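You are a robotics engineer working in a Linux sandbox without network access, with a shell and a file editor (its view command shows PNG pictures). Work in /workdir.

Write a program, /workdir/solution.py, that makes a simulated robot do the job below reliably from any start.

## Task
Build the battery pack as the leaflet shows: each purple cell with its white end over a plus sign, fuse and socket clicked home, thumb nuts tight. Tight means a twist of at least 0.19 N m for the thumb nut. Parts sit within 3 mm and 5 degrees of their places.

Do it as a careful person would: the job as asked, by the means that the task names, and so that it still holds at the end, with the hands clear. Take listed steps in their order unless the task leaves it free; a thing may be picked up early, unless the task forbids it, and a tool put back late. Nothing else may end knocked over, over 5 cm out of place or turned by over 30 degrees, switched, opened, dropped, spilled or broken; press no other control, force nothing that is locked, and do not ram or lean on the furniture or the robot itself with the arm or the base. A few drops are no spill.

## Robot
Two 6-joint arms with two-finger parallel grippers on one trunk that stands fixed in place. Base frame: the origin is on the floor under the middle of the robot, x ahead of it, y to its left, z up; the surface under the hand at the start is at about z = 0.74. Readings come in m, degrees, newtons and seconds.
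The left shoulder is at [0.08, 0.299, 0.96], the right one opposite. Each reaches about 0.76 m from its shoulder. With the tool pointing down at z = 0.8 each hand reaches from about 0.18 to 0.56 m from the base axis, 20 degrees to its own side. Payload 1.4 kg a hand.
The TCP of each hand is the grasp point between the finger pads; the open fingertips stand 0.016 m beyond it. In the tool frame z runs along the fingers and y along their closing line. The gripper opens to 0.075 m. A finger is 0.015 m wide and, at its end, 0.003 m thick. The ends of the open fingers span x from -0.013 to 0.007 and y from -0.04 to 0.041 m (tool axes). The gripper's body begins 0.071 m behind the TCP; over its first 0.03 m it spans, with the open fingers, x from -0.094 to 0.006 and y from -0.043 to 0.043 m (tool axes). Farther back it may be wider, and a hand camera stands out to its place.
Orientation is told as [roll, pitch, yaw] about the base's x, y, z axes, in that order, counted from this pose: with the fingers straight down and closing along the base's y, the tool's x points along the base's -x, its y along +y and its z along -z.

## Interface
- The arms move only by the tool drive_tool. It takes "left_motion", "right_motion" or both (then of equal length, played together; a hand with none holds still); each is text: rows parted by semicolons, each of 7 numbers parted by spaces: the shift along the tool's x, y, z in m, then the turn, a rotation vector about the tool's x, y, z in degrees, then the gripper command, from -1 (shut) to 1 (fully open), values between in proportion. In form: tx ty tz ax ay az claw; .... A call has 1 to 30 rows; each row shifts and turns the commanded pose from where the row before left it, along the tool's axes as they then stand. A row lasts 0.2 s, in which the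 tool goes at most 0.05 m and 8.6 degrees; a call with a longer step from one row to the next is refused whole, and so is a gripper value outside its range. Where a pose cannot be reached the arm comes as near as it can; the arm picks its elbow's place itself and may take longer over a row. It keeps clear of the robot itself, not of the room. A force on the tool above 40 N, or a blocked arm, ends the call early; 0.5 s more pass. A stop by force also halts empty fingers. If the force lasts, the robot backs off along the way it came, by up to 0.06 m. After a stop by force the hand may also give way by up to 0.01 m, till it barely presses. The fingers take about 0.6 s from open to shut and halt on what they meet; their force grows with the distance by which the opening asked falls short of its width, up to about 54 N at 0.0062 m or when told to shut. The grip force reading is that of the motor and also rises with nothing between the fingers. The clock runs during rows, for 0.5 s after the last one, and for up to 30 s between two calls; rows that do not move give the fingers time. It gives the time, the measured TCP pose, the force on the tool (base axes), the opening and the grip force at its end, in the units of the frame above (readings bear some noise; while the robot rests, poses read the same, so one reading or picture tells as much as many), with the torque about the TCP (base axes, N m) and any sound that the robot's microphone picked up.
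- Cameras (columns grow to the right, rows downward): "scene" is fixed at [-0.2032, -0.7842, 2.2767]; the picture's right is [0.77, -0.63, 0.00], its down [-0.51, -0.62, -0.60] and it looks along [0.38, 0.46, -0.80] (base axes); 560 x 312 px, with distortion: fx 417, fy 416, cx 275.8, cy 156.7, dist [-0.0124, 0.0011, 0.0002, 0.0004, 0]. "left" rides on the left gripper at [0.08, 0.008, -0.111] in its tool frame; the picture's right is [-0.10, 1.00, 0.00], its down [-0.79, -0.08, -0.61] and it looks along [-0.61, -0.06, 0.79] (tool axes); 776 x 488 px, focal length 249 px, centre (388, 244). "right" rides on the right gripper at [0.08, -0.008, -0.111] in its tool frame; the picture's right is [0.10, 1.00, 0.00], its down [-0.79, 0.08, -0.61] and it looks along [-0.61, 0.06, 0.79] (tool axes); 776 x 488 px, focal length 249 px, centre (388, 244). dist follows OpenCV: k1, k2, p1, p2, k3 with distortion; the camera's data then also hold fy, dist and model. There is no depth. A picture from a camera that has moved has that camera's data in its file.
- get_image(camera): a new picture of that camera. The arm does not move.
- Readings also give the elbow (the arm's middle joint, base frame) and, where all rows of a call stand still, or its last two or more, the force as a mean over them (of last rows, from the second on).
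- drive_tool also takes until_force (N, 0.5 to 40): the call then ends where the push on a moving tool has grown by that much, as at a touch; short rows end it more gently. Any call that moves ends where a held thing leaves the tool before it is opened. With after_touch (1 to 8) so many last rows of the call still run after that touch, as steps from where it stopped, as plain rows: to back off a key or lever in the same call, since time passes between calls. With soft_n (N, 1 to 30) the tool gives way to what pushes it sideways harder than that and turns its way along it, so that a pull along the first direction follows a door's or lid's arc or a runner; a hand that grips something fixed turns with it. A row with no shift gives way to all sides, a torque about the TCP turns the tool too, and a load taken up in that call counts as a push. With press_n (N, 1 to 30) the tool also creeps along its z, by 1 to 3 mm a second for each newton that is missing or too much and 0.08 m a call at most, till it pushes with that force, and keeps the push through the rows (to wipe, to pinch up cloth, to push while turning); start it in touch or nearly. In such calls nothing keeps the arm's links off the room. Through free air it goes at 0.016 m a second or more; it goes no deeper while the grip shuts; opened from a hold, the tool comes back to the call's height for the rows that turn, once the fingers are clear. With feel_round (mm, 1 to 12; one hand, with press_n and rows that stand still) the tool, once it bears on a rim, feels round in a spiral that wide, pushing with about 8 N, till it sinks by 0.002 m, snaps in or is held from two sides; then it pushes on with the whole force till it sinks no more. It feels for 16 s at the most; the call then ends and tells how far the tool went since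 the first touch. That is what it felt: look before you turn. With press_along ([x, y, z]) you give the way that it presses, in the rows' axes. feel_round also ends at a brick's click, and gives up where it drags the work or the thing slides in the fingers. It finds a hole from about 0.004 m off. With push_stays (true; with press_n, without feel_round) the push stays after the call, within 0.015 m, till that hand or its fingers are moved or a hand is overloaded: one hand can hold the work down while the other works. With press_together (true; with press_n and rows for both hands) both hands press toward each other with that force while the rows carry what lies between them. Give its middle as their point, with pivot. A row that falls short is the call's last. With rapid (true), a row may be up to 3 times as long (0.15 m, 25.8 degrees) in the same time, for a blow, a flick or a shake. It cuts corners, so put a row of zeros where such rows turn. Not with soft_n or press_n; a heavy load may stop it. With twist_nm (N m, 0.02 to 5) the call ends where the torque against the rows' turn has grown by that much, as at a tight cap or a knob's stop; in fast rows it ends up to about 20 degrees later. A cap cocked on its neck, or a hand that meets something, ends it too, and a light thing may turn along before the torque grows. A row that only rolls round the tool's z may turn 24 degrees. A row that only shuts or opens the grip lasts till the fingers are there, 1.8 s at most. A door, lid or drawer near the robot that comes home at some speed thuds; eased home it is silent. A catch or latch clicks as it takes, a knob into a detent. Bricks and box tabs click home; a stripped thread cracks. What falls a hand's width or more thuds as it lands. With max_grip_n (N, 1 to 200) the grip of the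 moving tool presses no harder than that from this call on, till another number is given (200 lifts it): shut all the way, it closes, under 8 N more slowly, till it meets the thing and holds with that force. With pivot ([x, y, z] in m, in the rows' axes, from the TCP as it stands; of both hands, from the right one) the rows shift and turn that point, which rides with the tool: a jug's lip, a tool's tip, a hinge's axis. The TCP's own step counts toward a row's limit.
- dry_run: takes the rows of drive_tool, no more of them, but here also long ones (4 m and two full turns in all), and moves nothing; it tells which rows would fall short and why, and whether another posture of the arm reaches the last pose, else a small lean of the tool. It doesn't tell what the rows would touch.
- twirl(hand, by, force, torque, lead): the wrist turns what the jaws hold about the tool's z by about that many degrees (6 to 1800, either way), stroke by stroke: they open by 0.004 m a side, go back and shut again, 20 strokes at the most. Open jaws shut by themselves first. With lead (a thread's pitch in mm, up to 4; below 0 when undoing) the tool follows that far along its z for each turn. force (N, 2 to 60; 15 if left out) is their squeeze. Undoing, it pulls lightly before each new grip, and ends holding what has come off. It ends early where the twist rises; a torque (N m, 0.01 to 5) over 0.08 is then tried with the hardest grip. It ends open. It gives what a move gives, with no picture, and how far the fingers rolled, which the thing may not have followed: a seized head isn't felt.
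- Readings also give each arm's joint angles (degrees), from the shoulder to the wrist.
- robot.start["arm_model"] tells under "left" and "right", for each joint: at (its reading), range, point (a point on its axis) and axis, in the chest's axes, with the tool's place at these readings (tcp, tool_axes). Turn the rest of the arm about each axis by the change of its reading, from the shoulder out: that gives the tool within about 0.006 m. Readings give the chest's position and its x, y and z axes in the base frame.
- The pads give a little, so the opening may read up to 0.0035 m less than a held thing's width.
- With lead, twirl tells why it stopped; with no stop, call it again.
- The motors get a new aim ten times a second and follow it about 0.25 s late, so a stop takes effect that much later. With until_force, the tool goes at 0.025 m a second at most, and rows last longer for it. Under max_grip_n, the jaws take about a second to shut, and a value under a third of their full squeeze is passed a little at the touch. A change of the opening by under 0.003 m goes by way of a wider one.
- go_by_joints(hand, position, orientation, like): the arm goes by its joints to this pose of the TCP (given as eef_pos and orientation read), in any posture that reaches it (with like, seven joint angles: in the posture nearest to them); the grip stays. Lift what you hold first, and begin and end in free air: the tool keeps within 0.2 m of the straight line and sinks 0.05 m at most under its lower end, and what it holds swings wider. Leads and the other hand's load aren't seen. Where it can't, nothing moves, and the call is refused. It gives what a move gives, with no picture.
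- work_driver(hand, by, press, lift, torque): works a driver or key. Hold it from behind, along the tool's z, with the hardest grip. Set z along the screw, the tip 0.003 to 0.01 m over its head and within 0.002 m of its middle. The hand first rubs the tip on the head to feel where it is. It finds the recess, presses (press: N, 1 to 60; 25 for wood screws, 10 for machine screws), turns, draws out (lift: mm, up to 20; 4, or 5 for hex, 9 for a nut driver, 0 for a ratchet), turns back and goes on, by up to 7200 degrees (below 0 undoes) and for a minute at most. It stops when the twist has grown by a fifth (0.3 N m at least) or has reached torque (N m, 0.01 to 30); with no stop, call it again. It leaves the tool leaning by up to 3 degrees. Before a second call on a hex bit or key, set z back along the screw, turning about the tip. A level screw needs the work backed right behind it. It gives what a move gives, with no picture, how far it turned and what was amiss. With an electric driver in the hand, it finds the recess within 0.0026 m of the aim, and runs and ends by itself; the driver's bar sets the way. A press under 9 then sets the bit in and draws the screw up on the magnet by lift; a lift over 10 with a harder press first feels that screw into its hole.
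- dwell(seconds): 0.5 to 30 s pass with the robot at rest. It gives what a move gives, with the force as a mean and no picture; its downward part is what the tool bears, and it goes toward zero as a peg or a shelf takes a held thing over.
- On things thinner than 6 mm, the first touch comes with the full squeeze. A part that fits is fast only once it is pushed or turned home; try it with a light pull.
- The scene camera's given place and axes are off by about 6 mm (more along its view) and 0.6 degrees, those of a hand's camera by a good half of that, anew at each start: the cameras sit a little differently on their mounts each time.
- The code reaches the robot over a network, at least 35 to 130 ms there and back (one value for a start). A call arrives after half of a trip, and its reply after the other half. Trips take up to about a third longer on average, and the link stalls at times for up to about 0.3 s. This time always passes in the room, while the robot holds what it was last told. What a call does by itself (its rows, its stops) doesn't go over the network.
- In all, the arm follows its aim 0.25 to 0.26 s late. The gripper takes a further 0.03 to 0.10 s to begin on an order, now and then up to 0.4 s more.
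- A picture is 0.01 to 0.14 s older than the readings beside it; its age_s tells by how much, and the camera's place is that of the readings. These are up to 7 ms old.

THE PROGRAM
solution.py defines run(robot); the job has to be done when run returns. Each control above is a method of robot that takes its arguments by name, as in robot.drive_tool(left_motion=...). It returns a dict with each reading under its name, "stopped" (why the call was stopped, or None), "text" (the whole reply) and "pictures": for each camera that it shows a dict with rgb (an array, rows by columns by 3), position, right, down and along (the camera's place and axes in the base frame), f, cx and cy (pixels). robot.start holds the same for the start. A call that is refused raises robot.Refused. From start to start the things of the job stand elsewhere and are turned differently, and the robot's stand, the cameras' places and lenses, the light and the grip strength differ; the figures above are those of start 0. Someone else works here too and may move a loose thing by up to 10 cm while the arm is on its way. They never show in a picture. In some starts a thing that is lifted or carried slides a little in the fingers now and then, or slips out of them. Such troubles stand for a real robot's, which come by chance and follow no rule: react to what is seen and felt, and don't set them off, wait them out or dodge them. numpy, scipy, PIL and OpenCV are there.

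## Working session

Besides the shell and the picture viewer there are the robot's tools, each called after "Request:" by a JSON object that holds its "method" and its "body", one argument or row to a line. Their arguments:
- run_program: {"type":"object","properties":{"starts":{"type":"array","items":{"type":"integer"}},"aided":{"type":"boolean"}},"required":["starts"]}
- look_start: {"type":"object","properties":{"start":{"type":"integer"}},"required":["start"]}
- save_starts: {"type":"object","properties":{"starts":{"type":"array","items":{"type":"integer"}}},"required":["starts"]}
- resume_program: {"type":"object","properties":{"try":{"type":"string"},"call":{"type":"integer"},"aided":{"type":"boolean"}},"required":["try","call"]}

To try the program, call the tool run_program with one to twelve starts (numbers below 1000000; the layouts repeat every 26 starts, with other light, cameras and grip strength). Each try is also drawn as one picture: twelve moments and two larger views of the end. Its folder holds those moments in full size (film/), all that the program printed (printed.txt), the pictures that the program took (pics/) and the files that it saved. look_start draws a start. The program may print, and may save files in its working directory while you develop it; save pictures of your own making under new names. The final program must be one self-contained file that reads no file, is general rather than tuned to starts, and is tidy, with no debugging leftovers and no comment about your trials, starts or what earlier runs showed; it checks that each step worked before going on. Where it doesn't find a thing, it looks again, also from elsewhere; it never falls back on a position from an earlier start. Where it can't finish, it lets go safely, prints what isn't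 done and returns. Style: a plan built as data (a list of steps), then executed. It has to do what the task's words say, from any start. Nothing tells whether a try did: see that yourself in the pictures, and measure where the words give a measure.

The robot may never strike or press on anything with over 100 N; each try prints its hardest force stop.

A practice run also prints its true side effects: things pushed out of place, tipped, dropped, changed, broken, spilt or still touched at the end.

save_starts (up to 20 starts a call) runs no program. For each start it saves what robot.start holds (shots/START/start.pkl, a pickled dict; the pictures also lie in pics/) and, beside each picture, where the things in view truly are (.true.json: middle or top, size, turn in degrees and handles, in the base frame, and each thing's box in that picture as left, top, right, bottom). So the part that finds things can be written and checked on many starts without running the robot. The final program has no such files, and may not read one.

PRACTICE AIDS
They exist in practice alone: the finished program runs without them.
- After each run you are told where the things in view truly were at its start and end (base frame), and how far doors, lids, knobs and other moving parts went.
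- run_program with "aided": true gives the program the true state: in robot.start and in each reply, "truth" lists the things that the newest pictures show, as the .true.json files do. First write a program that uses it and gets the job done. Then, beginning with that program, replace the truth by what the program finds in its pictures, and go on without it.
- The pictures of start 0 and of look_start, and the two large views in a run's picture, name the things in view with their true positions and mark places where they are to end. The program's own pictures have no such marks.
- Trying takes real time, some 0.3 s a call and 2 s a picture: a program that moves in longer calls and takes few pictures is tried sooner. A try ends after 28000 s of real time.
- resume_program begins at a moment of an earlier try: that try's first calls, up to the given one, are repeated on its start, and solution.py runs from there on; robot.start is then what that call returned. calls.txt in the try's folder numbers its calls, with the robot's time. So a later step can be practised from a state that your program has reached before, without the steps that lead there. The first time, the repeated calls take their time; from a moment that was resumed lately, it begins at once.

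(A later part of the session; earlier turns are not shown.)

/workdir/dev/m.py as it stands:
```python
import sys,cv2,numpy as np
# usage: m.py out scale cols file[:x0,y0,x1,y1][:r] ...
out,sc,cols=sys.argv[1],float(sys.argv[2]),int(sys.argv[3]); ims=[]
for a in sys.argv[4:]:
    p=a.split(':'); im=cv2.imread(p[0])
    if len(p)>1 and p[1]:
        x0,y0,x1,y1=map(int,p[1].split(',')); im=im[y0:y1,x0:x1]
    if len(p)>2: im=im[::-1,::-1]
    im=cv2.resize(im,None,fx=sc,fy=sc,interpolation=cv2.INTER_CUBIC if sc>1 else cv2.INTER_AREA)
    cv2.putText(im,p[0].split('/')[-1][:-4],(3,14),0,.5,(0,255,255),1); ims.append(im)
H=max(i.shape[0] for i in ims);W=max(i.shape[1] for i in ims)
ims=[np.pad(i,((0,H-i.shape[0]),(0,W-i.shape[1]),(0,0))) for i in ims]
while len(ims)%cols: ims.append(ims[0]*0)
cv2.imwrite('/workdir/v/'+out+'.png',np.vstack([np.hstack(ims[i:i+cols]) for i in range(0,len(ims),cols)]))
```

```bash
cd /workdir; cat dev/hfit.py; cat dev/ffit.py; cat dev/fit2.py; cat dev/ba.py; cat solution.py; ls runs/008_start0/pics | head -100
```

```text
import sys; sys.path.insert(0,'/workdir/dev/src')
from c_vision import *
import pickle,json,time
np.set_printoptions(suppress=True,precision=2,linewidth=170)
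G,K,RED,BLUE,W,ST=(185,188,192),(22,22,24),(200,50,45),(40,75,170),(200,203,208),(215,215,220)
FL=(140,142,146)
P0=dict(L=155.6,Wd=42,wi=39,zb=3.5,zf=7.5,zw=30,ze=43,yl=137.4,yn=129,zn=43,nx=10.6,znb=27,c0=116.8,rh=1,rx=32.5,zr=15.5,p0=-49.6,p1=-54.7,p2=-57.8,zp=37.5,zp2=37.5,yr=-129.2,
 sx=27,sy=142,sr=3,zs=58,px=30.2,py0=-67.6,py1=-118,zso=18,b0=-64,b1=-123,bx0=-.3,bx1=4.6,zbr=18,f0=-68.7,f1=-79.2,fx0=-8.2,fx1=-36,zh=17.5,k0=-88,k1=-117,kx=-19.3,kt=2.6,zk=23.5,
 lw=7.5,l0=3.7,l1=30,pc=13,pl=5.3,pw=1.15,BL=173,BW=58,j0=156.5,j1=167,jx=49,zj=15,jy=132,jx0=43,jx1=54,bz=22,pxw=39,nxw=42,sor=4)
def housing(p):
    globals().update({'_'+k:v for k,v in p.items()})
    S=[box((-_BW,_BW),(-_BL,_BL),(0,_zb),(150,152,155),6),box((-_wi,_wi),(_yr,_yn),(_zb,_zf),FL,0),
       box((-_Wd,_Wd),(_yl,_L),(_zb,_ze),G,3),box((-_Wd,_Wd),(-_L,_yr),(_zb,_ze),G,3),
       box((-_Wd,_Wd),(_yn,_yl),(_zb,_znb),G),box((-_wi,_wi),(_p1,_p0),(_zf,_znb),G),box((-_wi,_wi),(_p2,_p1),(_zf,_zp2),G),
       box((_bx0,_bx1),(_b1,_b0),(_zf,_zbr),G),box((_fx1,_fx0),(_f1,_f0),(_zf,_zh),K,2),
       box((-_wi,_kx),(_k0-_kt,_k0),(_zf,_zk),G,2),box((-_wi,_kx),(_k1,_k1+_kt),(_zf,_zk),G,2),box((_kx-_kt,_kx),(_k1,_k0),(_zf,_zk),G,2)]
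    for s,c in((1,BLUE),(-1,RED)):
        S+=[box((s*_wi,s*_Wd),(_yr,_yn),(_zb,_zw),G,5),box((s*_nx,s*_nxw),(_yn,_yl),(_znb,_zn),G,3),box((s*_nx,s*_pxw),(_p1,_p0),(_znb,_zp),G,3),
            box((s*_wi,s*_Wd),(_p0,_yn),(_zw,_zw+.1),c,5),
            box((-_jx,_jx),(s*_j0,s*_j1),(_zb,_zj),K)]
        for t in(1,-1): S+=[rod(2,(s*_sx,t*_sy),_sr,(_ze,_zs),ST,2),box((s*_jx0,s*_jx1),(t*_jy,t*_j0),(_zb,_zj),K)]
    for y in(_py0,_py1): S+=[rod(2,(_px,y),_sor,(_zf,_zso),G)]
    for i in range(8):
        y=_c0-22*i;s=(1,1,-1,-1)[i%4]
        S+=[box((s*_l0,s*_l1),(y-_lw,y+_lw),(_zf,_zf+.1),K,3),box((s*_pc-_pl,s*_pc+_pl),(y-_pw,y+_pw),(_zf,_zf+.15),W,2.5),box((s*_pc-_pw,s*_pc+_pw),(y-_pl,y+_pl),(_zf,_zf+.2),W,2.5)]
    for i in range(9):
        y=_c0+11-22*i;S+=[box((-_rx,_rx),(y-_rh,y+_rh),(_zf,_zr),G,5)]
    return Shape(S)
def draw(v,E,at,sc=2,roi=None,rot=True):
    im=cv2.resize(v.rgb,None,fx=sc,fy=sc,interpolation=cv2.INTER_CUBIC)
    for e,a in zip(E,at):
        px=v.project(apply(a,e.points));m=e.misses(a)
        for p,n,w,d in zip(px,e.normals,e.weight,m):
            c=(0,255,0) if w>.3 and abs(d)<.6 else (255,255,0) if w>.3 else (255,0,255);t=np.array([-n[1],n[0]])*.5
            cv2.line(im,*[tuple((((p+k*t)+.5)*sc*16-8).astype(int)) for k in(1,-1)],c,1,cv2.LINE_AA,4)
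    if roi is None:
        px=np.vstack([v.project(apply(a,e.points)) for e,a in zip(E,at)]);roi=(*np.maximum(px.min(0)-12,0).astype(int),*(px.max(0)+12).astype(int))
    im=im[int(roi[1]*sc):int(roi[3]*sc),int(roi[0]*sc):int(roi[2]*sc)]
    return np.ascontiguousarray(im[::-1,::-1]) if rot else im
def sheet(ims,cols,name='a'):
    H=max(i.shape[0] for i in ims);W=max(i.shape[1] for i in ims)
    ims=[np.pad(i,((0,H-i.shape[0]),(0,W-i.shape[1]),(0,0))) for i in ims]
    while len(ims)%cols: ims.append(ims[0]*0)
    cv2.imwrite(f'/workdir/v/{name}.png',np.vstack([np.hstack(ims[i:i+cols]) for i in range(0,len(ims),cols)])[...,::-1])
import a_geom
def dims(build,p,items,reach,free,fixed=(),sig=3,show=False):
    """items: [view,pose,others]; joint step in dimensions and (if free) per-item poses"""
    keys=[k for k in p if k not in fixed];counts=[];oa=a_geom.along
    sh=build(p);alt=[]
    for k in keys:
        for h in(1e-4,-1e-4):
            s=build({**p,k:p[k]+h})
            if len(s.points)==len(sh.points) and len(s.spine)==len(sh.spine): break
        alt.append((s,h))
    H=np.eye(len(keys))/sig**2;g=np.zeros(len(keys));back=[];tot=[0,0]
    for it in items:
        v,at,oth=it[:3];e=Edges(v,sh,at,oth,most=1500)
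        if len(e.points)<5: back.append(None);continue
        e.search(at,reach);m=e.misses(at);w=e.weight/(1+(m/(.45*reach))**2)**2;tot[0]+=e.support(at);tot[1]+=len(m)
        eye=(inv(at)@v.camera)[:3,3];f=lambda P,a=at:(v.project(apply(a,P))*e.normals).sum(1);f0=f(e.points)
        Jd=np.array([(f(s.outline(eye)[0][e.index])-f0)/h for s,h in alt]).T
        Jp=np.array([(f(e.points,nudged(at,d*1e-5))-f0)/1e-5 for d in np.eye(6)]).T
        A=np.linalg.inv((Jp.T*w)@Jp+free);B=(Jp.T*w)@Jd;gp=-(Jp.T*w)@m
        H+=(Jd.T*w)@Jd-B.T@A@B;g+=-(Jd.T*w)@m-B.T@A@gp;back.append((A,B,gp))
    d=np.linalg.solve(H,g);sd=np.sqrt(np.diag(np.linalg.inv(H)))
    for it,b in zip(items,back):
        if b: it[1]=nudged(it[1],b[0]@(b[2]-b[1]@d))
    p={**p,**{k:p[k]+x for k,x in zip(keys,d)}};print('share %.3f n %d step %.2f'%(tot[0]/tot[1],tot[1],np.abs(d).max()))
    if show: print(' '.join('%s=%.2f%s'%(k,p[k],'' if s<.15 else '(%.1f)'%s) for k,s in zip(keys,sd)))
    return p
GRIP=Shape([hull([(x*k,y*k,k*249) for k in(.2,.3) for x,y in((-130,-45),(130,-45),(-215,90),(215,90),(-150,260),(150,260))],(60,60,60))])
if __name__=='__main__':
    V,_=pickle.load(open('v5.pkl','rb'));items=[]
    H0=shift(490-353*.2353,200-770.5*.2353,-4.5)@turn(Z,.5);p=P0;sh=housing(p)
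    for v in V:
        if v['cnt']<60: continue
        w=View(dict(rgb=v['rgb'],f=249.2,cx=388,cy=244),pose(v['t']*1e3-[0,0,740],v['R']));w.riders=[(GRIP,np.eye(4))];w.src=v
        t=time.time();f=Fit([w],sh,H0,stiffness(1,.3),reaches=(3,2))
        if f.support>150: items.append([w,f.pose,()])
    print(len(items),time.time()-t)
    for r in(4,3,3,2,2,1.5,1.5): p=dims(housing,p,items,r,stiffness(1,.3),fixed=('L','zf') if 0 else('zf','c0'),show=r==1.5)
    pickle.dump((p,[(i[0].src['i'],inv(i[1])@i[0].camera) for i in items]),open('h.pkl','wb'))
    sh=housing(p);ims=[]
    for k in(10,60):
        v,at,_=items[k];e=Edges(v,sh,at,most=3000);e.search(at,1.5);ims.append(draw(v,[e],[at],3))
    sheet(ims,1)
from hfit import *
from ba import views
from kin import rpy2R
F0=dict(xf0=-6,xb=6.5,t0=2.8,xf1=-18,t1=5.2,z2=-11,xf2=-30,t2=7.8,xf3=-58,t3=19.6,zt=16,g=.3,g2=1,g3=2.8)
def fingers(p,gap):
    L=[(p['zt'],p['xf0'],p['t0'],p['g']),(2,p['xf1'],p['t1'],p['g']),(p['z2'],p['xf2'],p['t2'],p['g2']),(-40,p['xf3'],p['t3'],p['g3'])];S=[]
    for s in(1,-1):
        for k in range(3):
            c=[(x,s*(gap/2+y),z) for z,xf,t,g in L[k:k+2] for x,y in((xf,g),(p['xb'],g),(p['xb'],t),(xf,g+1.5))]
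            h=hull(c,(50,52,58),[(0,4),(2,6)]+([(0,1),(1,2),(2,3),(3,0)] if k==0 else []),1.5);S.append(h)
    return Shape(S)
def mount(rd,h,p):
    T=pose(np.array(rd[h+'_eef_pos'])*1e3,rpy2R(rd[h+'_orientation']))
    return inv(T)@pose(np.array(p['position'])*1e3,Rotation.from_matrix(np.array([p['right'],p['down'],p['along']]).T).as_matrix())
if __name__=='__main__':
    Gs={}
    for s in range(13):
        d=pickle.load(open(f'../shots/{s}/start.pkl','rb'))
        for h in('left','right'):
            M=mount(d,h,d['pictures'][h]);Gs[s,h]=dict(M=M,M0=M,items=[(View(d['pictures'][h],M),d[h+'_finger_gap']*1e3)])
    for h in('left','right'):
        A=np.array([np.r_[Gs[s,h]['M'][:3,3],np.degrees(rotvec(Gs[s,h]['M']))] for s in range(13)]);print(h,A.mean(0),A.std(0))
    for v in views('007_start5')[12:22]:
        Gs[5,v['h']]['items'].append((View(dict(rgb=v['rgb'],f=249.2,cx=388,cy=244),None),v['rd'][v['h']+'_finger_gap']*1e3))
    p=F0;keys=[k for k in p if k not in('zt',)];pr=stiffness(3,.35)
    for reach in(9,6,4,3,2,2,1.5,1.5):
        H=np.eye(len(keys))/2**2;g=np.zeros(len(keys));back=[];tot=np.zeros(2)
        for G in Gs.values():
            Jd=[];Jp=[];m=[];w=[];G['E']=[]
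            for v,gap in G['items']:
                v.camera=G['M'];sh=fingers(p,gap);I=np.eye(4);e=Edges(v,sh,I);e.search(I,reach);mm=e.misses(I);m.append(mm);w.append(e.weight/(1+(mm/(.5*reach))**2)**2);G['E'].append(e)
                f=lambda P,a=I:(v.project(apply(a,P))*e.normals).sum(1);f0=f(e.points);tot+=e.support(I),len(mm)
                Jd.append(np.array([(f(fingers({**p,k:p[k]+1e-5},gap).points[e.index])-f0)/1e-5 for k in keys]).T)
                Jp.append(np.array([(f(e.points,G['M']@inv(nudged(G['M'],d*1e-5)))-f0)/1e-5 for d in np.eye(6)]).T)
            Jd,Jp,m,w=np.vstack(Jd),np.vstack(Jp),np.hstack(m),np.hstack(w)*(reach<7)*.5+np.hstack(w)*.5
            A=np.linalg.inv((Jp.T*w)@Jp+pr);B=(Jp.T*w)@Jd;gp=-(Jp.T*w)@m+pr@difference(G['M0'],G['M'])
            H+=(Jd.T*w)@Jd-B.T@A@B;g+=-(Jd.T*w)@m-B.T@A@gp;back.append((A,B,gp))
        d=np.linalg.solve(H,g)*(reach<7)
        for G,b in zip(Gs.values(),back): G['M']=nudged(G['M'],b[0]@(b[2]-b[1]@d))
        p={**p,**{k:p[k]+x for k,x in zip(keys,d)}};print(tot[0]/tot[1],np.abs(d).max())
    print({k:round(float(v),2) for k,v in p.items()})
    D=np.array([difference(G['M'],G['M0'])*[1,1,1,57.3,57.3,57.3] for G in Gs.values()]);print(D.mean(0),D.std(0),D[10:12])
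    sheet([draw(e.view,[e],[np.eye(4)],4,(270,195,500,310),False) for k in((5,'left'),(5,'right')) for e in Gs[k]['E'][1::3]],2)
from hfit import *
from kin import Arm,J,rpy2R
from scipy.optimize import least_squares
V,_=pickle.load(open('v5.pkl','rb'));p,C=pickle.load(open('h.pkl','rb'));st=pickle.load(open('../shots/5/start.pkl','rb'))
M0={'left':pose([80.45,7.89,-110.83],rotation(np.radians([-28.47,-31.38,91.76]))),'right':pose([80.45,-7.89,-110.83],rotation(np.radians([-30.58,-27.72,81.09])))}
D=[];arms={h:Arm(st,h) for h in M0}
for i,c in C:
    v=V[i];h=v['h'];a=arms[h];q=np.radians(np.array(v['rd'][h+'_joint angles'])[J]);pf,Rf,Jm,A,P=a.fk(q,True)
    qp=np.radians(np.array(V[i-1]['rd'][h+'_joint angles'])[J])
    pts=[(2,P[2]*.5+P[1]*.5,.8),(3,P[3]*.5+P[2]*.5,1.0),(4,P[4],.4),(5,P[5],.4),(6,pf+Rf@[-.04,0,-.10],.7)]
    tau=np.array([sum(m*9.81*np.cross(x-P[j],[0,0,-1])@A[j] for k,x,m in pts if k>j) for j in range(6)])
    o=np.array([0,0,740]);qc,_=a.ik(*v['cmd'],q)
    src=dict(cam=pose(v['tr']*1e3-o,v['Rr']),fk=pose(pf*1e3-o,Rf)@M0[h],eef=pose(np.array(v['rd'][h+'_eef_pos'])*1e3-o,rpy2R(v['rd'][h+'_orientation']))@M0[h])
    if np.linalg.norm(c[:3,3])<300: D.append(dict(h=int(h=='right'),src=src,A=A,P=P*1e3-o,tau=tau,sg=np.sign(q-qp),c=c,Rf=Rf,lag=qc-q,q=q))
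print(len(D))
def pred(e,x,src):
    T=e['src'][src]@pose(x[6:9],rotation(x[9:12]/57.3));dq=(x[:6]+x[12:18]*e['tau']+x[18:24]*e['sg']+x[29:35]*np.sin(e['q']*1)*0+x[29:35]*e['lag']*57.3)/57.3
    for j in range(5,-1,-1):
        R=rotation(e['A'][j]*dq[j]);T=pose(e['P'][j]-R@e['P'][j],R)@T
        if j in(2,3): T[:3,3]+=unit(e['P'][j]-e['P'][j-1])*x[22+j]
    T[:3,3]+=x[26:29];return T
def res(z,u,src):
    H=pose(z[:3],rotation([0,0,z[3]/57.3]));return np.array([difference(H@pose(e['c'][:3,3]*(1+z[4]/100),e['c'][:3,:3]),pred(e,z[5+35*e['h']:40+35*e['h']]*u,src))*[1,1,1,170,170,170] for e in D])
for src,use in(('cam',range(18)),('fk',range(18)),('eef',range(18)),('cam',range(24)),('cam',[*range(18),*range(29,35)]),('cam',[*range(18),24,25]),('cam',[*range(18),26,27,28]),('cam',range(29))):
    u=np.zeros(35);u[list(use)]=1;z=np.zeros(75);z[0]=405
    for it in range(3):
        r=res(z,u,src).ravel();Jm=np.array([(res(z+d*1e-4,u,src).ravel()-r)/1e-4 if k<5 or u[(k-5)%35] else 0*r for k,d in enumerate(np.eye(75))]).T;W=np.diag(np.r_[[0]*5,[.02]*70]);w=1/(1+(r/1)**2) if it else 1+0*r
        z-=np.linalg.solve((Jm.T*w)@Jm+W,(Jm.T*w)@r+W@z)
    r=res(z,u,src)/[1,1,1,3,3,3];print(src,len(list(use)),np.sqrt((r**2).mean(0)),z[:5])
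    for k in(0,1):
        x=z[5+35*k:40+35*k];print('    off',x[:6],'cam',x[6:12],'g',x[12:18],x[18:][u[18:]>0])
import numpy as np,cv2,pickle,sys
from scipy.spatial.transform import Rotation as Rot
from scipy.optimize import least_squares
from scipy.sparse import lil_matrix,coo_matrix
import scipy.sparse as sp, scipy.sparse.linalg as spl
def views(run):
    L=pickle.load(open(f'/workdir/runs/{run}/log.pkl','rb')); V=[]
    for n,k,r in L:
        if n=='get_image':
            h=k['camera']; p=r['pictures'][h]
            R=Rot.from_matrix(np.array([p['right'],p['down'],p['along']]).T).as_matrix()
            V.append(dict(h=h,rgb=p['rgb'],R=R,t=np.array(p['position']),f=p['f'],rd={a:b for a,b in last.items() if a not in('pictures','text')},cmd=lk.get('cmd')))
        else: last=r; lk=k
    return V
def gmask(V,h):
    S=np.array([v['rgb'].max(2) for v in V if v['h']==h]); m=(np.percentile(S,90,axis=0)<95).astype('u1')
    m[215:,180:600]=1; return cv2.dilate(m,np.ones((9,9)))
def feats(v,m):
    sift=cv2.SIFT_create(contrastThreshold=.02); g=cv2.cvtColor(v['rgb'],cv2.COLOR_RGB2GRAY)
    K=np.array([[v['f'],0,388],[0,v['f'],244],[0,0,1]]); out=[]
    # table plane and leaflet plane
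    for o,ex,ey,W,Hh in(([.75,.5,.76],[0,-1,0],[-1,0,0],1500,900),([.80,.25,.98],[0,-1,0],[-.57,0,-.82],700,480)):
        res=.0007; H=K@v['R'].T@np.c_[np.array(ex)*res,np.array(ey)*res,np.array(o)-v['t']]
        w=cv2.warpPerspective(g,H,(W,Hh),flags=cv2.WARP_INVERSE_MAP|cv2.INTER_CUBIC)
        mm=cv2.warpPerspective(1-m,H,(W,Hh),flags=cv2.WARP_INVERSE_MAP|cv2.INTER_NEAREST)
        X,Y=np.meshgrid(np.arange(W),np.arange(Hh)); z=H[2,0]*X+H[2,1]*Y+H[2,2]; mm[(z<.03)|(z>.35)]=0
        mm=cv2.erode(mm,np.ones((9,9)))
        k,d=sift.detectAndCompute(w,mm)
        if not k: continue
        uv=np.array([a.pt for a in k])-.25; ok=np.array([a.size<14 for a in k]); ph=np.c_[uv,np.ones(len(uv))]@H.T
        out.append((ph[ok,:2]/ph[ok,2:],d[ok],(np.array(o)+res*(uv[:,:1]*ex+uv[:,1:]*ey))[ok]))
    return [np.vstack(x) for x in zip(*out)]
def tracks(V):
    M={h:gmask(V,h) for h in set(v['h'] for v in V)}; F=[feats(v,M[v['h']]) for v in V]
    par={}
    def find(a):
        while par.setdefault(a,a)!=a: a=par[a]
        return a
    for i in range(len(V)):
        for j in range(i):
            a,b=F[i],F[j]; D=((a[1]**2).sum(1)[:,None]+(b[1]**2).sum(1)-2*a[1]@b[1].T)
            D[((a[2]**2).sum(1)[:,None]+(b[2]**2).sum(1)-2*a[2]@b[2].T)>.05**2]=1e6
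            k=np.argpartition(D,1,axis=1)[:,:2]; r=np.arange(len(D)); d=D[r[:,None],k]
            ok=(d[:,0]<.5*d[:,1])&(d[:,0]<200**2)&(D.argmin(0)[k[:,0]]==r)
            if ok.sum()<20: continue
            ia=r[ok];ib=k[ok,0]; K=np.array([[249.2,0,388],[0,249.2,244],[0,0,1]])
            E,inl=cv2.findEssentialMat(a[0][ia],b[0][ib],K,cv2.RANSAC,.999,.7)
            if inl is None or inl.sum()<15: continue
            for x,y in zip(ia[inl[:,0]>0],ib[inl[:,0]>0]): par[find((i,x))]=find((j,y))
    T={}
    for a in list(par): T.setdefault(find(a),[]).append(a)
    T=[t for t in T.values() if len(t)>=3 and len({a[0] for a in t})==len(t)]
    ci=np.array([a[0] for t in T for a in t]);pi=np.array([n for n,t in enumerate(T) for a in t]);uv=np.array([F[a[0]][0][a[1]] for t in T for a in t])
    X=np.array([np.mean([F[a[0]][2][a[1]] for a in t],0) for t in T]); return ci,pi,uv,X
def solve(V,ci,pi,uv,X):
    R=np.array([v['R'] for v in V]);t=np.array([v['t'] for v in V]);R_=R.copy();t_=t.copy();n=len(V);hand=np.array([v['h']=='right' for v in V])*1
    I=np.array([[249.2,387.5,243.5,0]]*2); X0=X.copy()
    for it in range(40):
        P=np.einsum('nji,nj->ni',R[ci],X[pi]-t[ci]); x=P[:,:2]/P[:,2:]; k=I[hand[ci]]; r2=(x**2).sum(1,keepdims=True)
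        e=x*(1+k[:,3:]*r2)*k[:,:1]+k[:,1:3]-uv; c=max(.6,20*.7**it); w=1/(1+(e**2).sum(1)/c**2); w[P[:,2]<.02]=0
        Jp=np.zeros((len(e),2,3));Jp[:,0,0]=Jp[:,1,1]=1;Jp[:,:,2]=-x;Jp*=(k[:,0]/P[:,2])[:,None,None]
        JX=np.einsum('nij,nkj->nik',Jp,R[ci]); JR=np.cross(JX,(X[pi]-t[ci])[:,None])
        JI=np.zeros((len(e),2,4));JI[:,:,0]=x;JI[:,0,1]=JI[:,1,2]=1;JI[:,:,3]=x*r2*k[:,:1]
        if it<15: JI*=0
        Jd=np.concatenate([-JX,JR,JI,JX],2)*w[:,None,None]
        col=np.c_[ci[:,None]*6+np.arange(6),6*n+hand[ci][:,None]*4+np.arange(4),6*n+8+pi[:,None]*3+np.arange(3)]
        N=6*n+8+3*len(X)
        A=coo_matrix((Jd.ravel(),(np.repeat(np.arange(2*len(e)),13),np.repeat(col,2,0).ravel())),shape=(2*len(e),N)).tocsr()
        pw=np.r_[np.tile([.3/.01]*3+[.3/.05]*3,n),[.01]*8,[3]*(3*len(X))]**2
        pr=np.r_[np.c_[t-t_,Rot.from_matrix(R@R_.transpose(0,2,1)).as_rotvec()].ravel(),np.zeros(8+3*len(X))]
        H=(A.T@A+sp.diags(pw)).tocsc(); g=A.T@(e*w[:,None]).ravel()+pw*pr; m=6*n+8
        B=H[:m,m:];C=H[m:,m:].tobsr((3,3));C.sort_indices();Ci=sp.bsr_matrix((np.linalg.inv(C.data),C.indices,C.indptr))
        BC=B@Ci; dc=-np.linalg.solve((H[:m,:m]-BC@B.T).toarray(),g[:m]-BC@g[m:]); dx=-(Ci@(g[m:]+B.T@dc))
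        d=dc[:6*n].reshape(n,6);t+=d[:,:3];R=Rot.from_rotvec(d[:,3:]).as_matrix()@R;I+=dc[6*n:].reshape(2,4);X=X+dx.reshape(-1,3)
    en=np.linalg.norm(e,axis=1); print('median',np.median(en),'inl',(en<1).mean(),I)
    return R,t,X,np.bincount(ci,en<1,n)
if __name__=='__main__':
    np.set_printoptions(suppress=True,precision=3,linewidth=150)
    run=sys.argv[1];V=views(run)
    try: T=pickle.load(open(f'/workdir/runs/{run}/tr.pkl','rb'))
    except: T=tracks(V); pickle.dump(T,open(f'/workdir/runs/{run}/tr.pkl','wb'))
    print(len(T[0]),len(T[3])); R,t,X,cnt=solve(V,*T); print(cnt)
    pickle.dump((R,t,X,cnt),open(f'/workdir/runs/{run}/ba.pkl','wb'))
import sys; sys.path.insert(0,'/workdir/dev')
from kin import *
np.set_printoptions(suppress=True,precision=3,linewidth=150)
def run(robot):
    b=Bot(robot); rng=np.random.default_rng(2)
    T={'left':[([.43,.178,.75],3),([.606,.31,.76],4),([.372,.12,.75],4),([.372,.016,.76],3),([.47,-.004,.75],3),([.45,.35,.75],3)],
       'right':[([.387,-.231,.765],10),([.372,-.1,.75],4),([.47,-.03,.75],4),([.579,-.345,.76],7),([.661,-.125,.745],3),([.56,-.29,.745],4)]}
    for h,sg in(('left',1),('right',-1)):
        arm=Arm(robot.start,h); home=b.cmd[h]; P=[]; b.claw[h]=-1
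        arm.rng[2,0]=np.radians(20)
        for tg,n in T[h]:
          dirs=[];tries=0
          while len(dirs)<n and tries<4000:
            tries+=1;d=.09
            yaw=rng.uniform(-150,150); tilt=rng.uniform(0,50)
            R=Rot.from_euler('z',yaw,degrees=True).as_matrix()@rpy2R([rng.uniform(-15,15),-tilt,0])
            a=R@np.array([rng.uniform(-.5,-.1),rng.uniform(-.4,.4),1]); a/=np.linalg.norm(a)
            c=np.array(tg)-a*d*(1+tries/3000); p=c-R@[.08,0,-.111]
            over=lambda p:abs(p[0]-.57)<.09 and abs(p[1])<.2
            if c[2]<(.83 if over(c) else .80) or p[2]<(.83 if over(p) else .807) or p[0]>.68 or p[0]<.17 or c[0]<.17 or any(a@x>np.cos(np.radians(20)) for x in dirs): continue
            q,e=arm.ik(p,R,margin=np.radians(6))
            if e<1e-4: P.append((q,p,R)); dirs.append(a)
          print(tg,len(dirs))
        q=arm.q0
        while P:
            i=int(np.argmin([np.abs(x[0]-q).sum() for x in P])); q,p,R=P.pop(i)
            go(b,h,b.cmd[h][0]+[0,0,.05],b.cmd[h][1],0);go(b,h,p+[0,0,.05],R,0)
            b.call('go_by_joints',hand=h,position=list(p+[0,0,.05]),orientation=list(R2rpy(R)));b.cmd[h]=(p+[0,0,.05],R)
            go(b,h,p,R); b.pic(h)
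        b.claw[h]=1; go(b,h,b.cmd[h][0]+[0,0,.04],b.cmd[h][1],0); go(b,h,*home)
    b.save()
000_left.json
000_left.png
000_right.json
000_right.png
000_scene.json
000_scene.png
006_left.json
006_left.png
012_left.json
012_left.png
018_left.json
018_left.png
023_left.json
023_left.png
029_left.json
029_left.png
035_left.json
035_left.png
041_left.json
041_left.png
047_left.json
047_left.png
053_left.json
053_left.png
059_left.json
059_left.png
064_left.json
064_left.png
070_left.json
070_left.png
076_left.json
076_left.png
082_left.json
082_left.png
088_left.json
088_left.png
094_left.json
094_left.png
100_left.json
100_left.png
106_left.json
106_left.png
111_left.json
111_left.png
117_left.json
117_left.png
126_right.json
126_right.png
132_right.json
132_right.png
138_right.json
138_right.png
143_right.json
143_right.png
149_right.json
149_right.png
154_right.json
154_right.png
160_right.json
160_right.png
166_right.json
166_right.png
171_right.json
171_right.png
177_right.json
177_right.png
182_right.json
182_right.png
188_right.json
188_right.png
193_right.json
193_right.png
199_right.json
199_right.png
204_right.json
204_right.png
210_right.json
210_right.png
215_right.json
215_right.png
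221_right.json
221_right.png
226_right.json
226_right.png
231_right.json
231_right.png
237_right.json
237_right.png
242_right.json
242_right.png
248_right.json
248_right.png
253_right.json
253_right.png
258_right.json
258_right.png
264_right.json
264_right.png
269_right.json
269_right.png
```

View /workdir/start0/pics/000_scene.png

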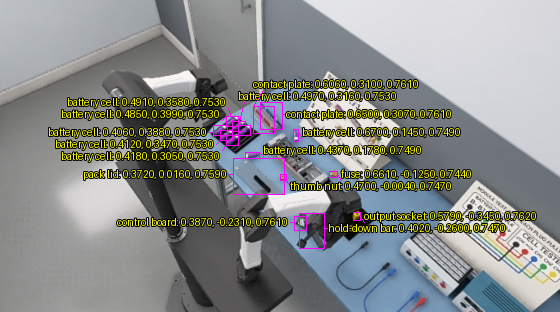

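```bash
cd /workdir/runs/008_start0/pics; python3 /workdir/dev/m.py a 0.65 3 $(for n in 006 012 018 023 029 035 041 047 053 059 064 070; do echo ${n}_left.png::r; done); python3 /workdir/dev/m.py b 0.65 3 $(for n in 076 082 088 094 100 106 111 117; do echo ${n}_left.png::r; done) $(for n in 126 132 138 143; do echo ${n}_right.png::r; done)
```

```text
(no output)
```

View /workdir/v/a.png

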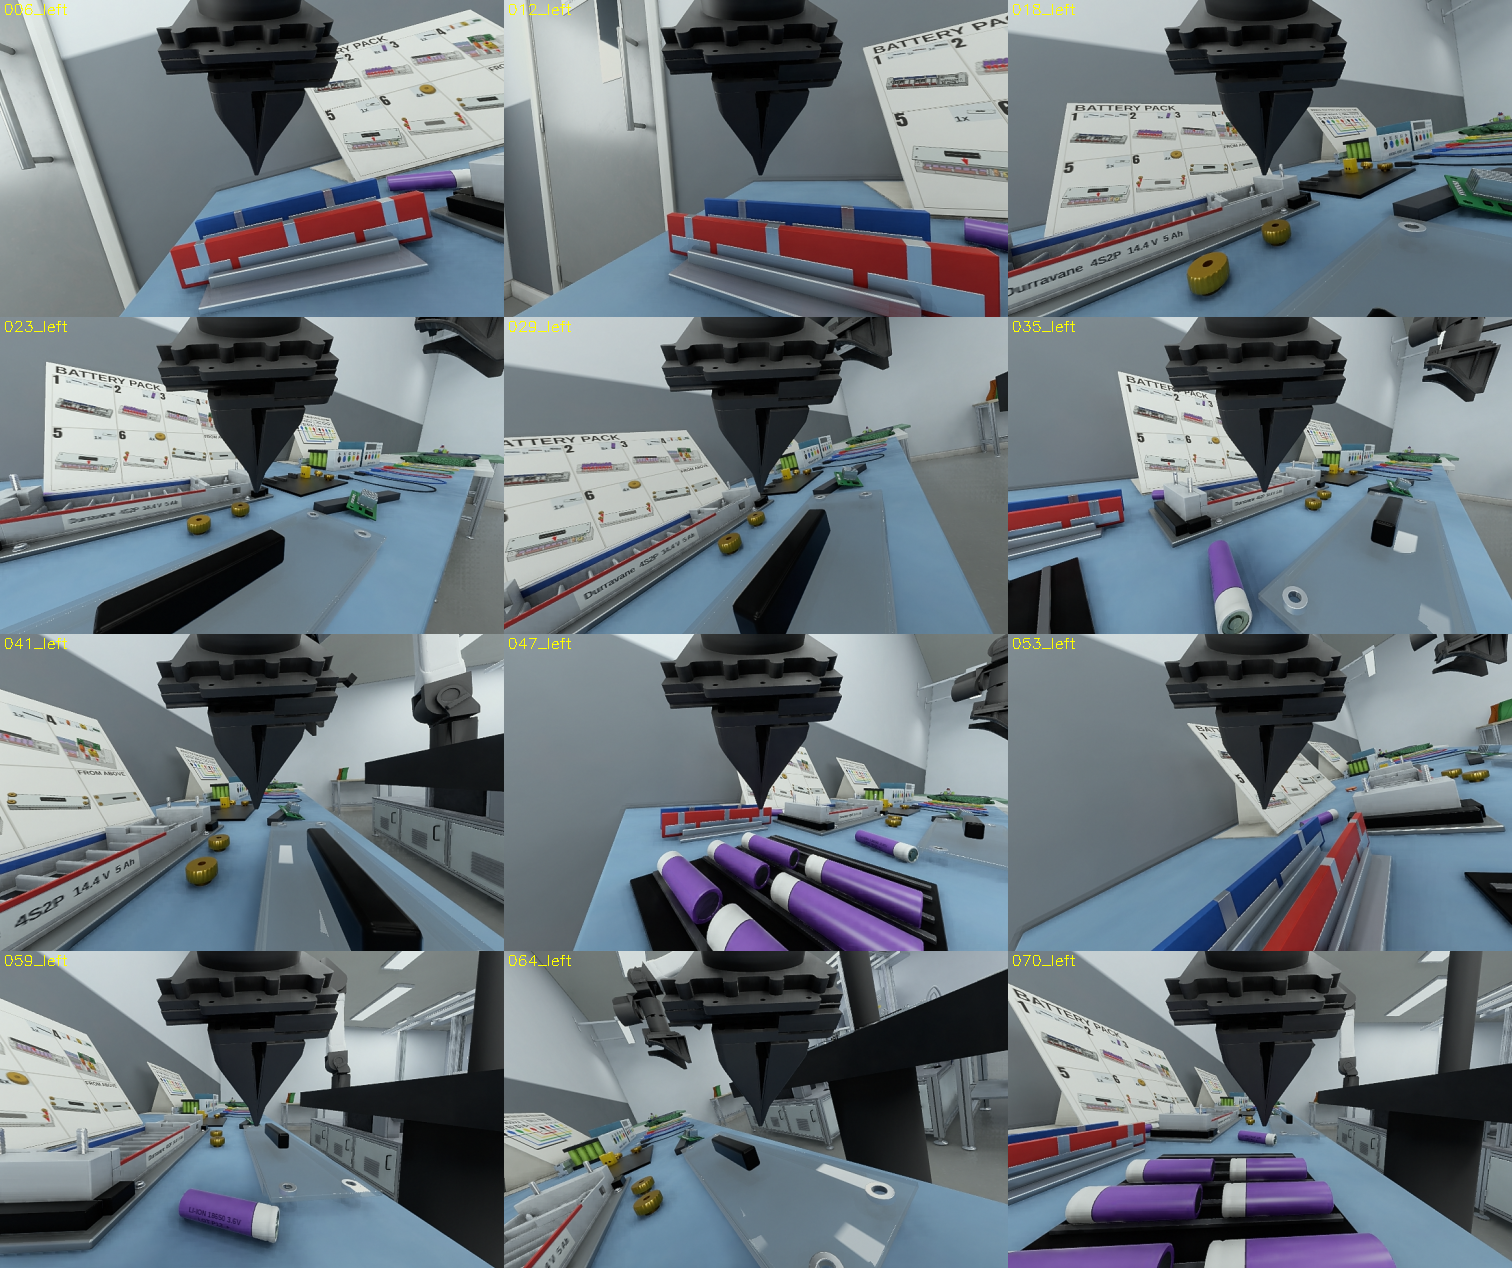

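View /workdir/v/b.png

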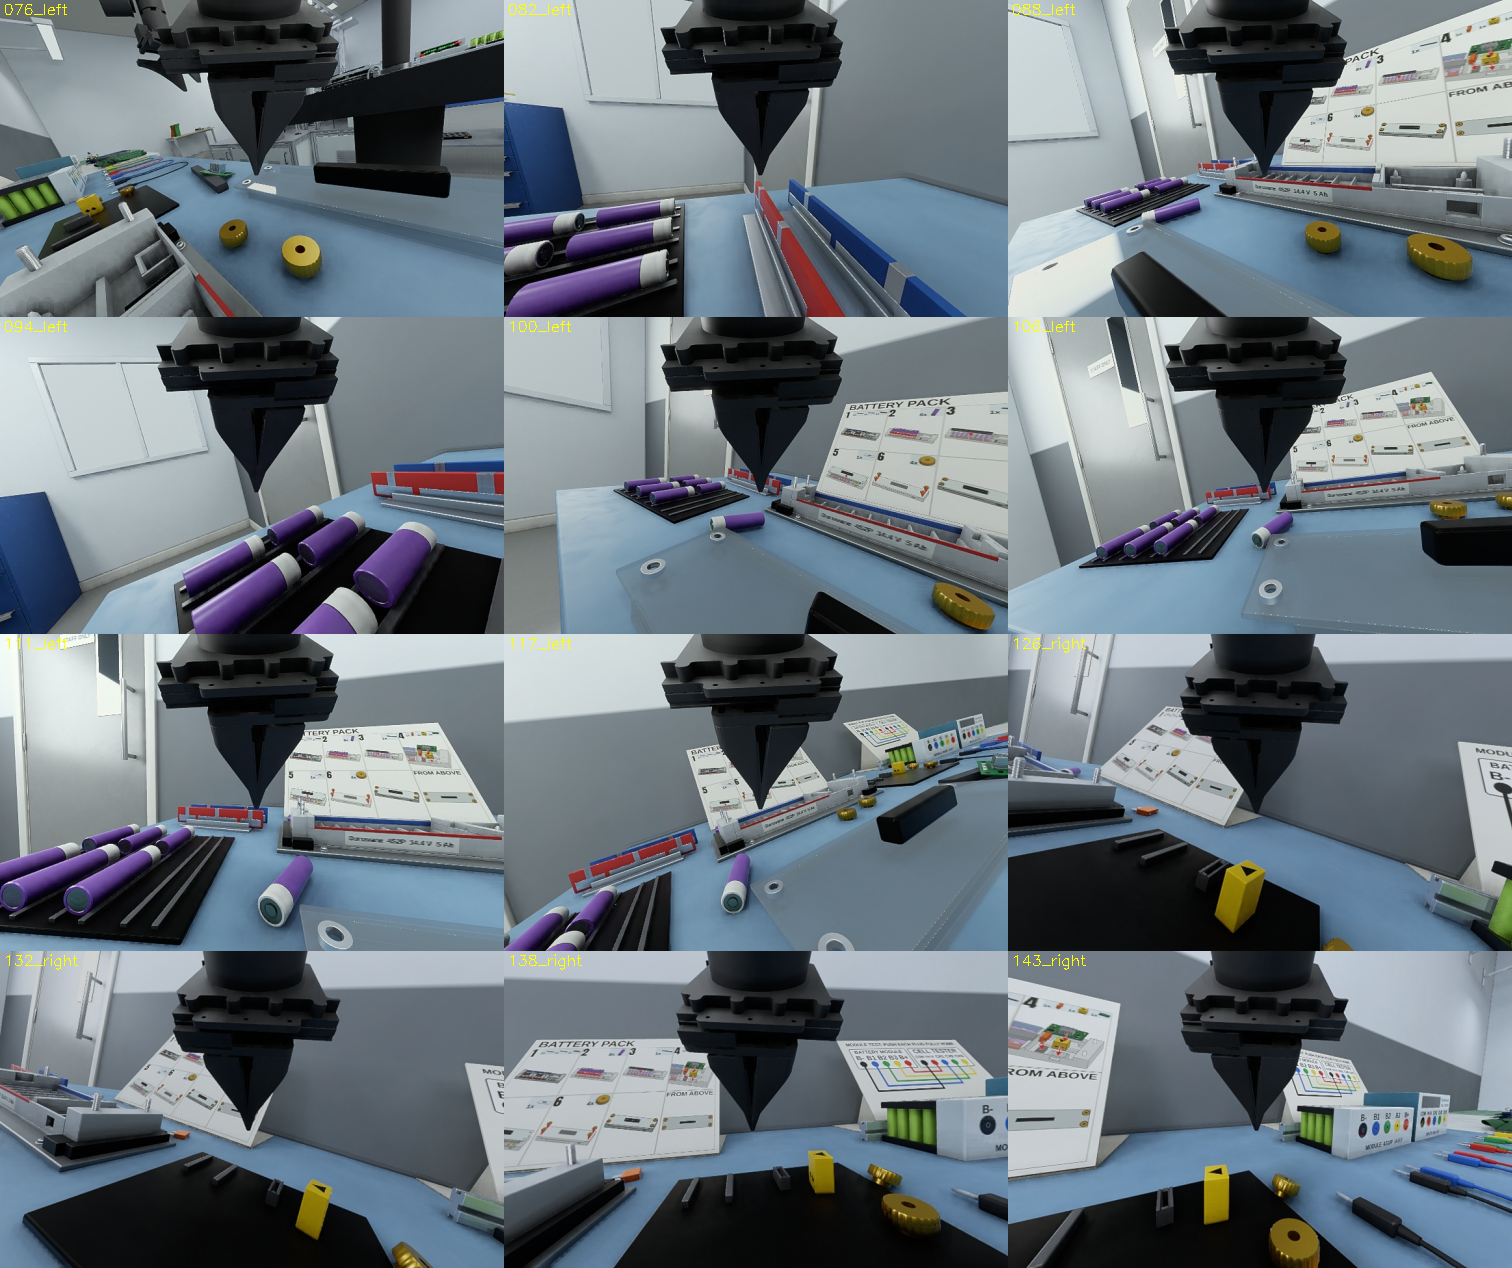

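```bash
cd /workdir/runs/008_start0/pics; python3 /workdir/dev/m.py a 0.9 4 $(for n in 149 154 160 166 171 177 182 188 193 199 204 210 215 221 226 231 237 242 248 253 258 264 269; do echo ${n}_right.png:180,0,600,230:r; done)
```

```text
(no output)
```

View /workdir/v/a.png

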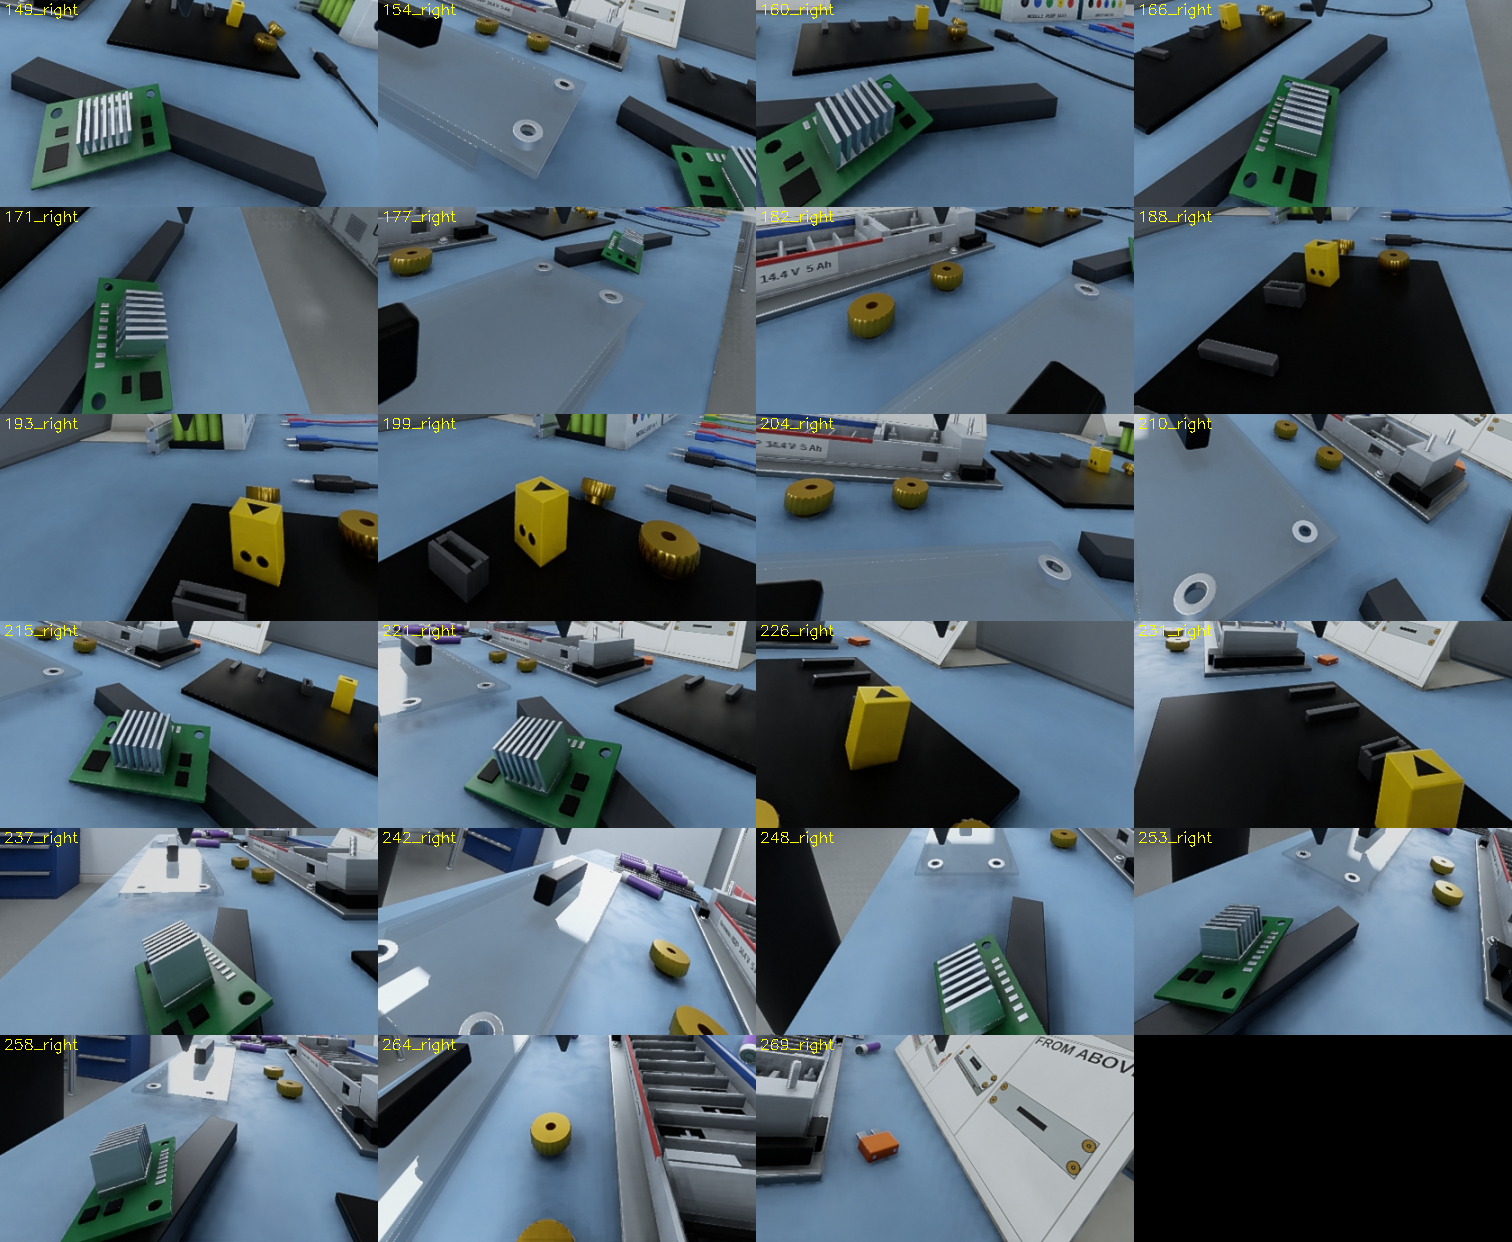

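```bash
cd /workdir/runs; ls 003_start0/pics 006_start5/pics | tr '\n' ' '; python3 /workdir/dev/m.py a 2 1 003_start0/pics/009_left.png::r
```

```text
003_start0/pics: 000_left.json 000_left.png 000_right.json 000_right.png 000_scene.json 000_scene.png 002_left.json 002_left.png 004_left.json 004_left.png 006_left.json 006_left.png 009_left.json 009_left.png 011_left.json 011_left.png 013_left.json 013_left.png 015_left.json 015_left.png 018_left.json 018_left.png 020_left.json 020_left.png 022_left.json 022_left.png 024_left.json 024_left.png 027_right.json 027_right.png 029_right.json 029_right.png  006_start5/pics: 000_left.json 000_left.png 000_right.json 000_right.png 000_scene.json 000_scene.png 005_left.json 005_left.png 010_left.json 010_left.png 014_left.json 014_left.png 019_left.json 019_left.png 024_left.json 024_left.png 028_left.json 028_left.png 033_left.json 033_left.png 038_left.json 038_left.png 043_left.json 043_left.png 047_left.json 047_left.png 052_left.json 052_left.png 057_left.json 057_left.png 061_left.json 061_left.png 066_left.json 066_left.png 071_left.json 071_left.png 076_left.json 076_left.png 081_left.json 081_left.png 085_left.json 085_left.png 090_left.json 090_left.png 095_left.json 095_left.png 103_right.json 103_right.png 107_right.json 107_right.png 112_right.json 112_right.png 117_right.json 117_right.png 121_right.json 121_right.png 126_right.json 126_right.png 131_right.json 131_right.png 135_right.json 135_right.png 140_right.json 140_right.png 144_right.json 144_right.png 149_right.json 149_right.png 154_right.json 154_right.png 158_right.json 158_right.png 163_right.json 163_right.png 167_right.json 167_right.png 172_right.json 172_right.png 177_right.json 177_right.png 
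```

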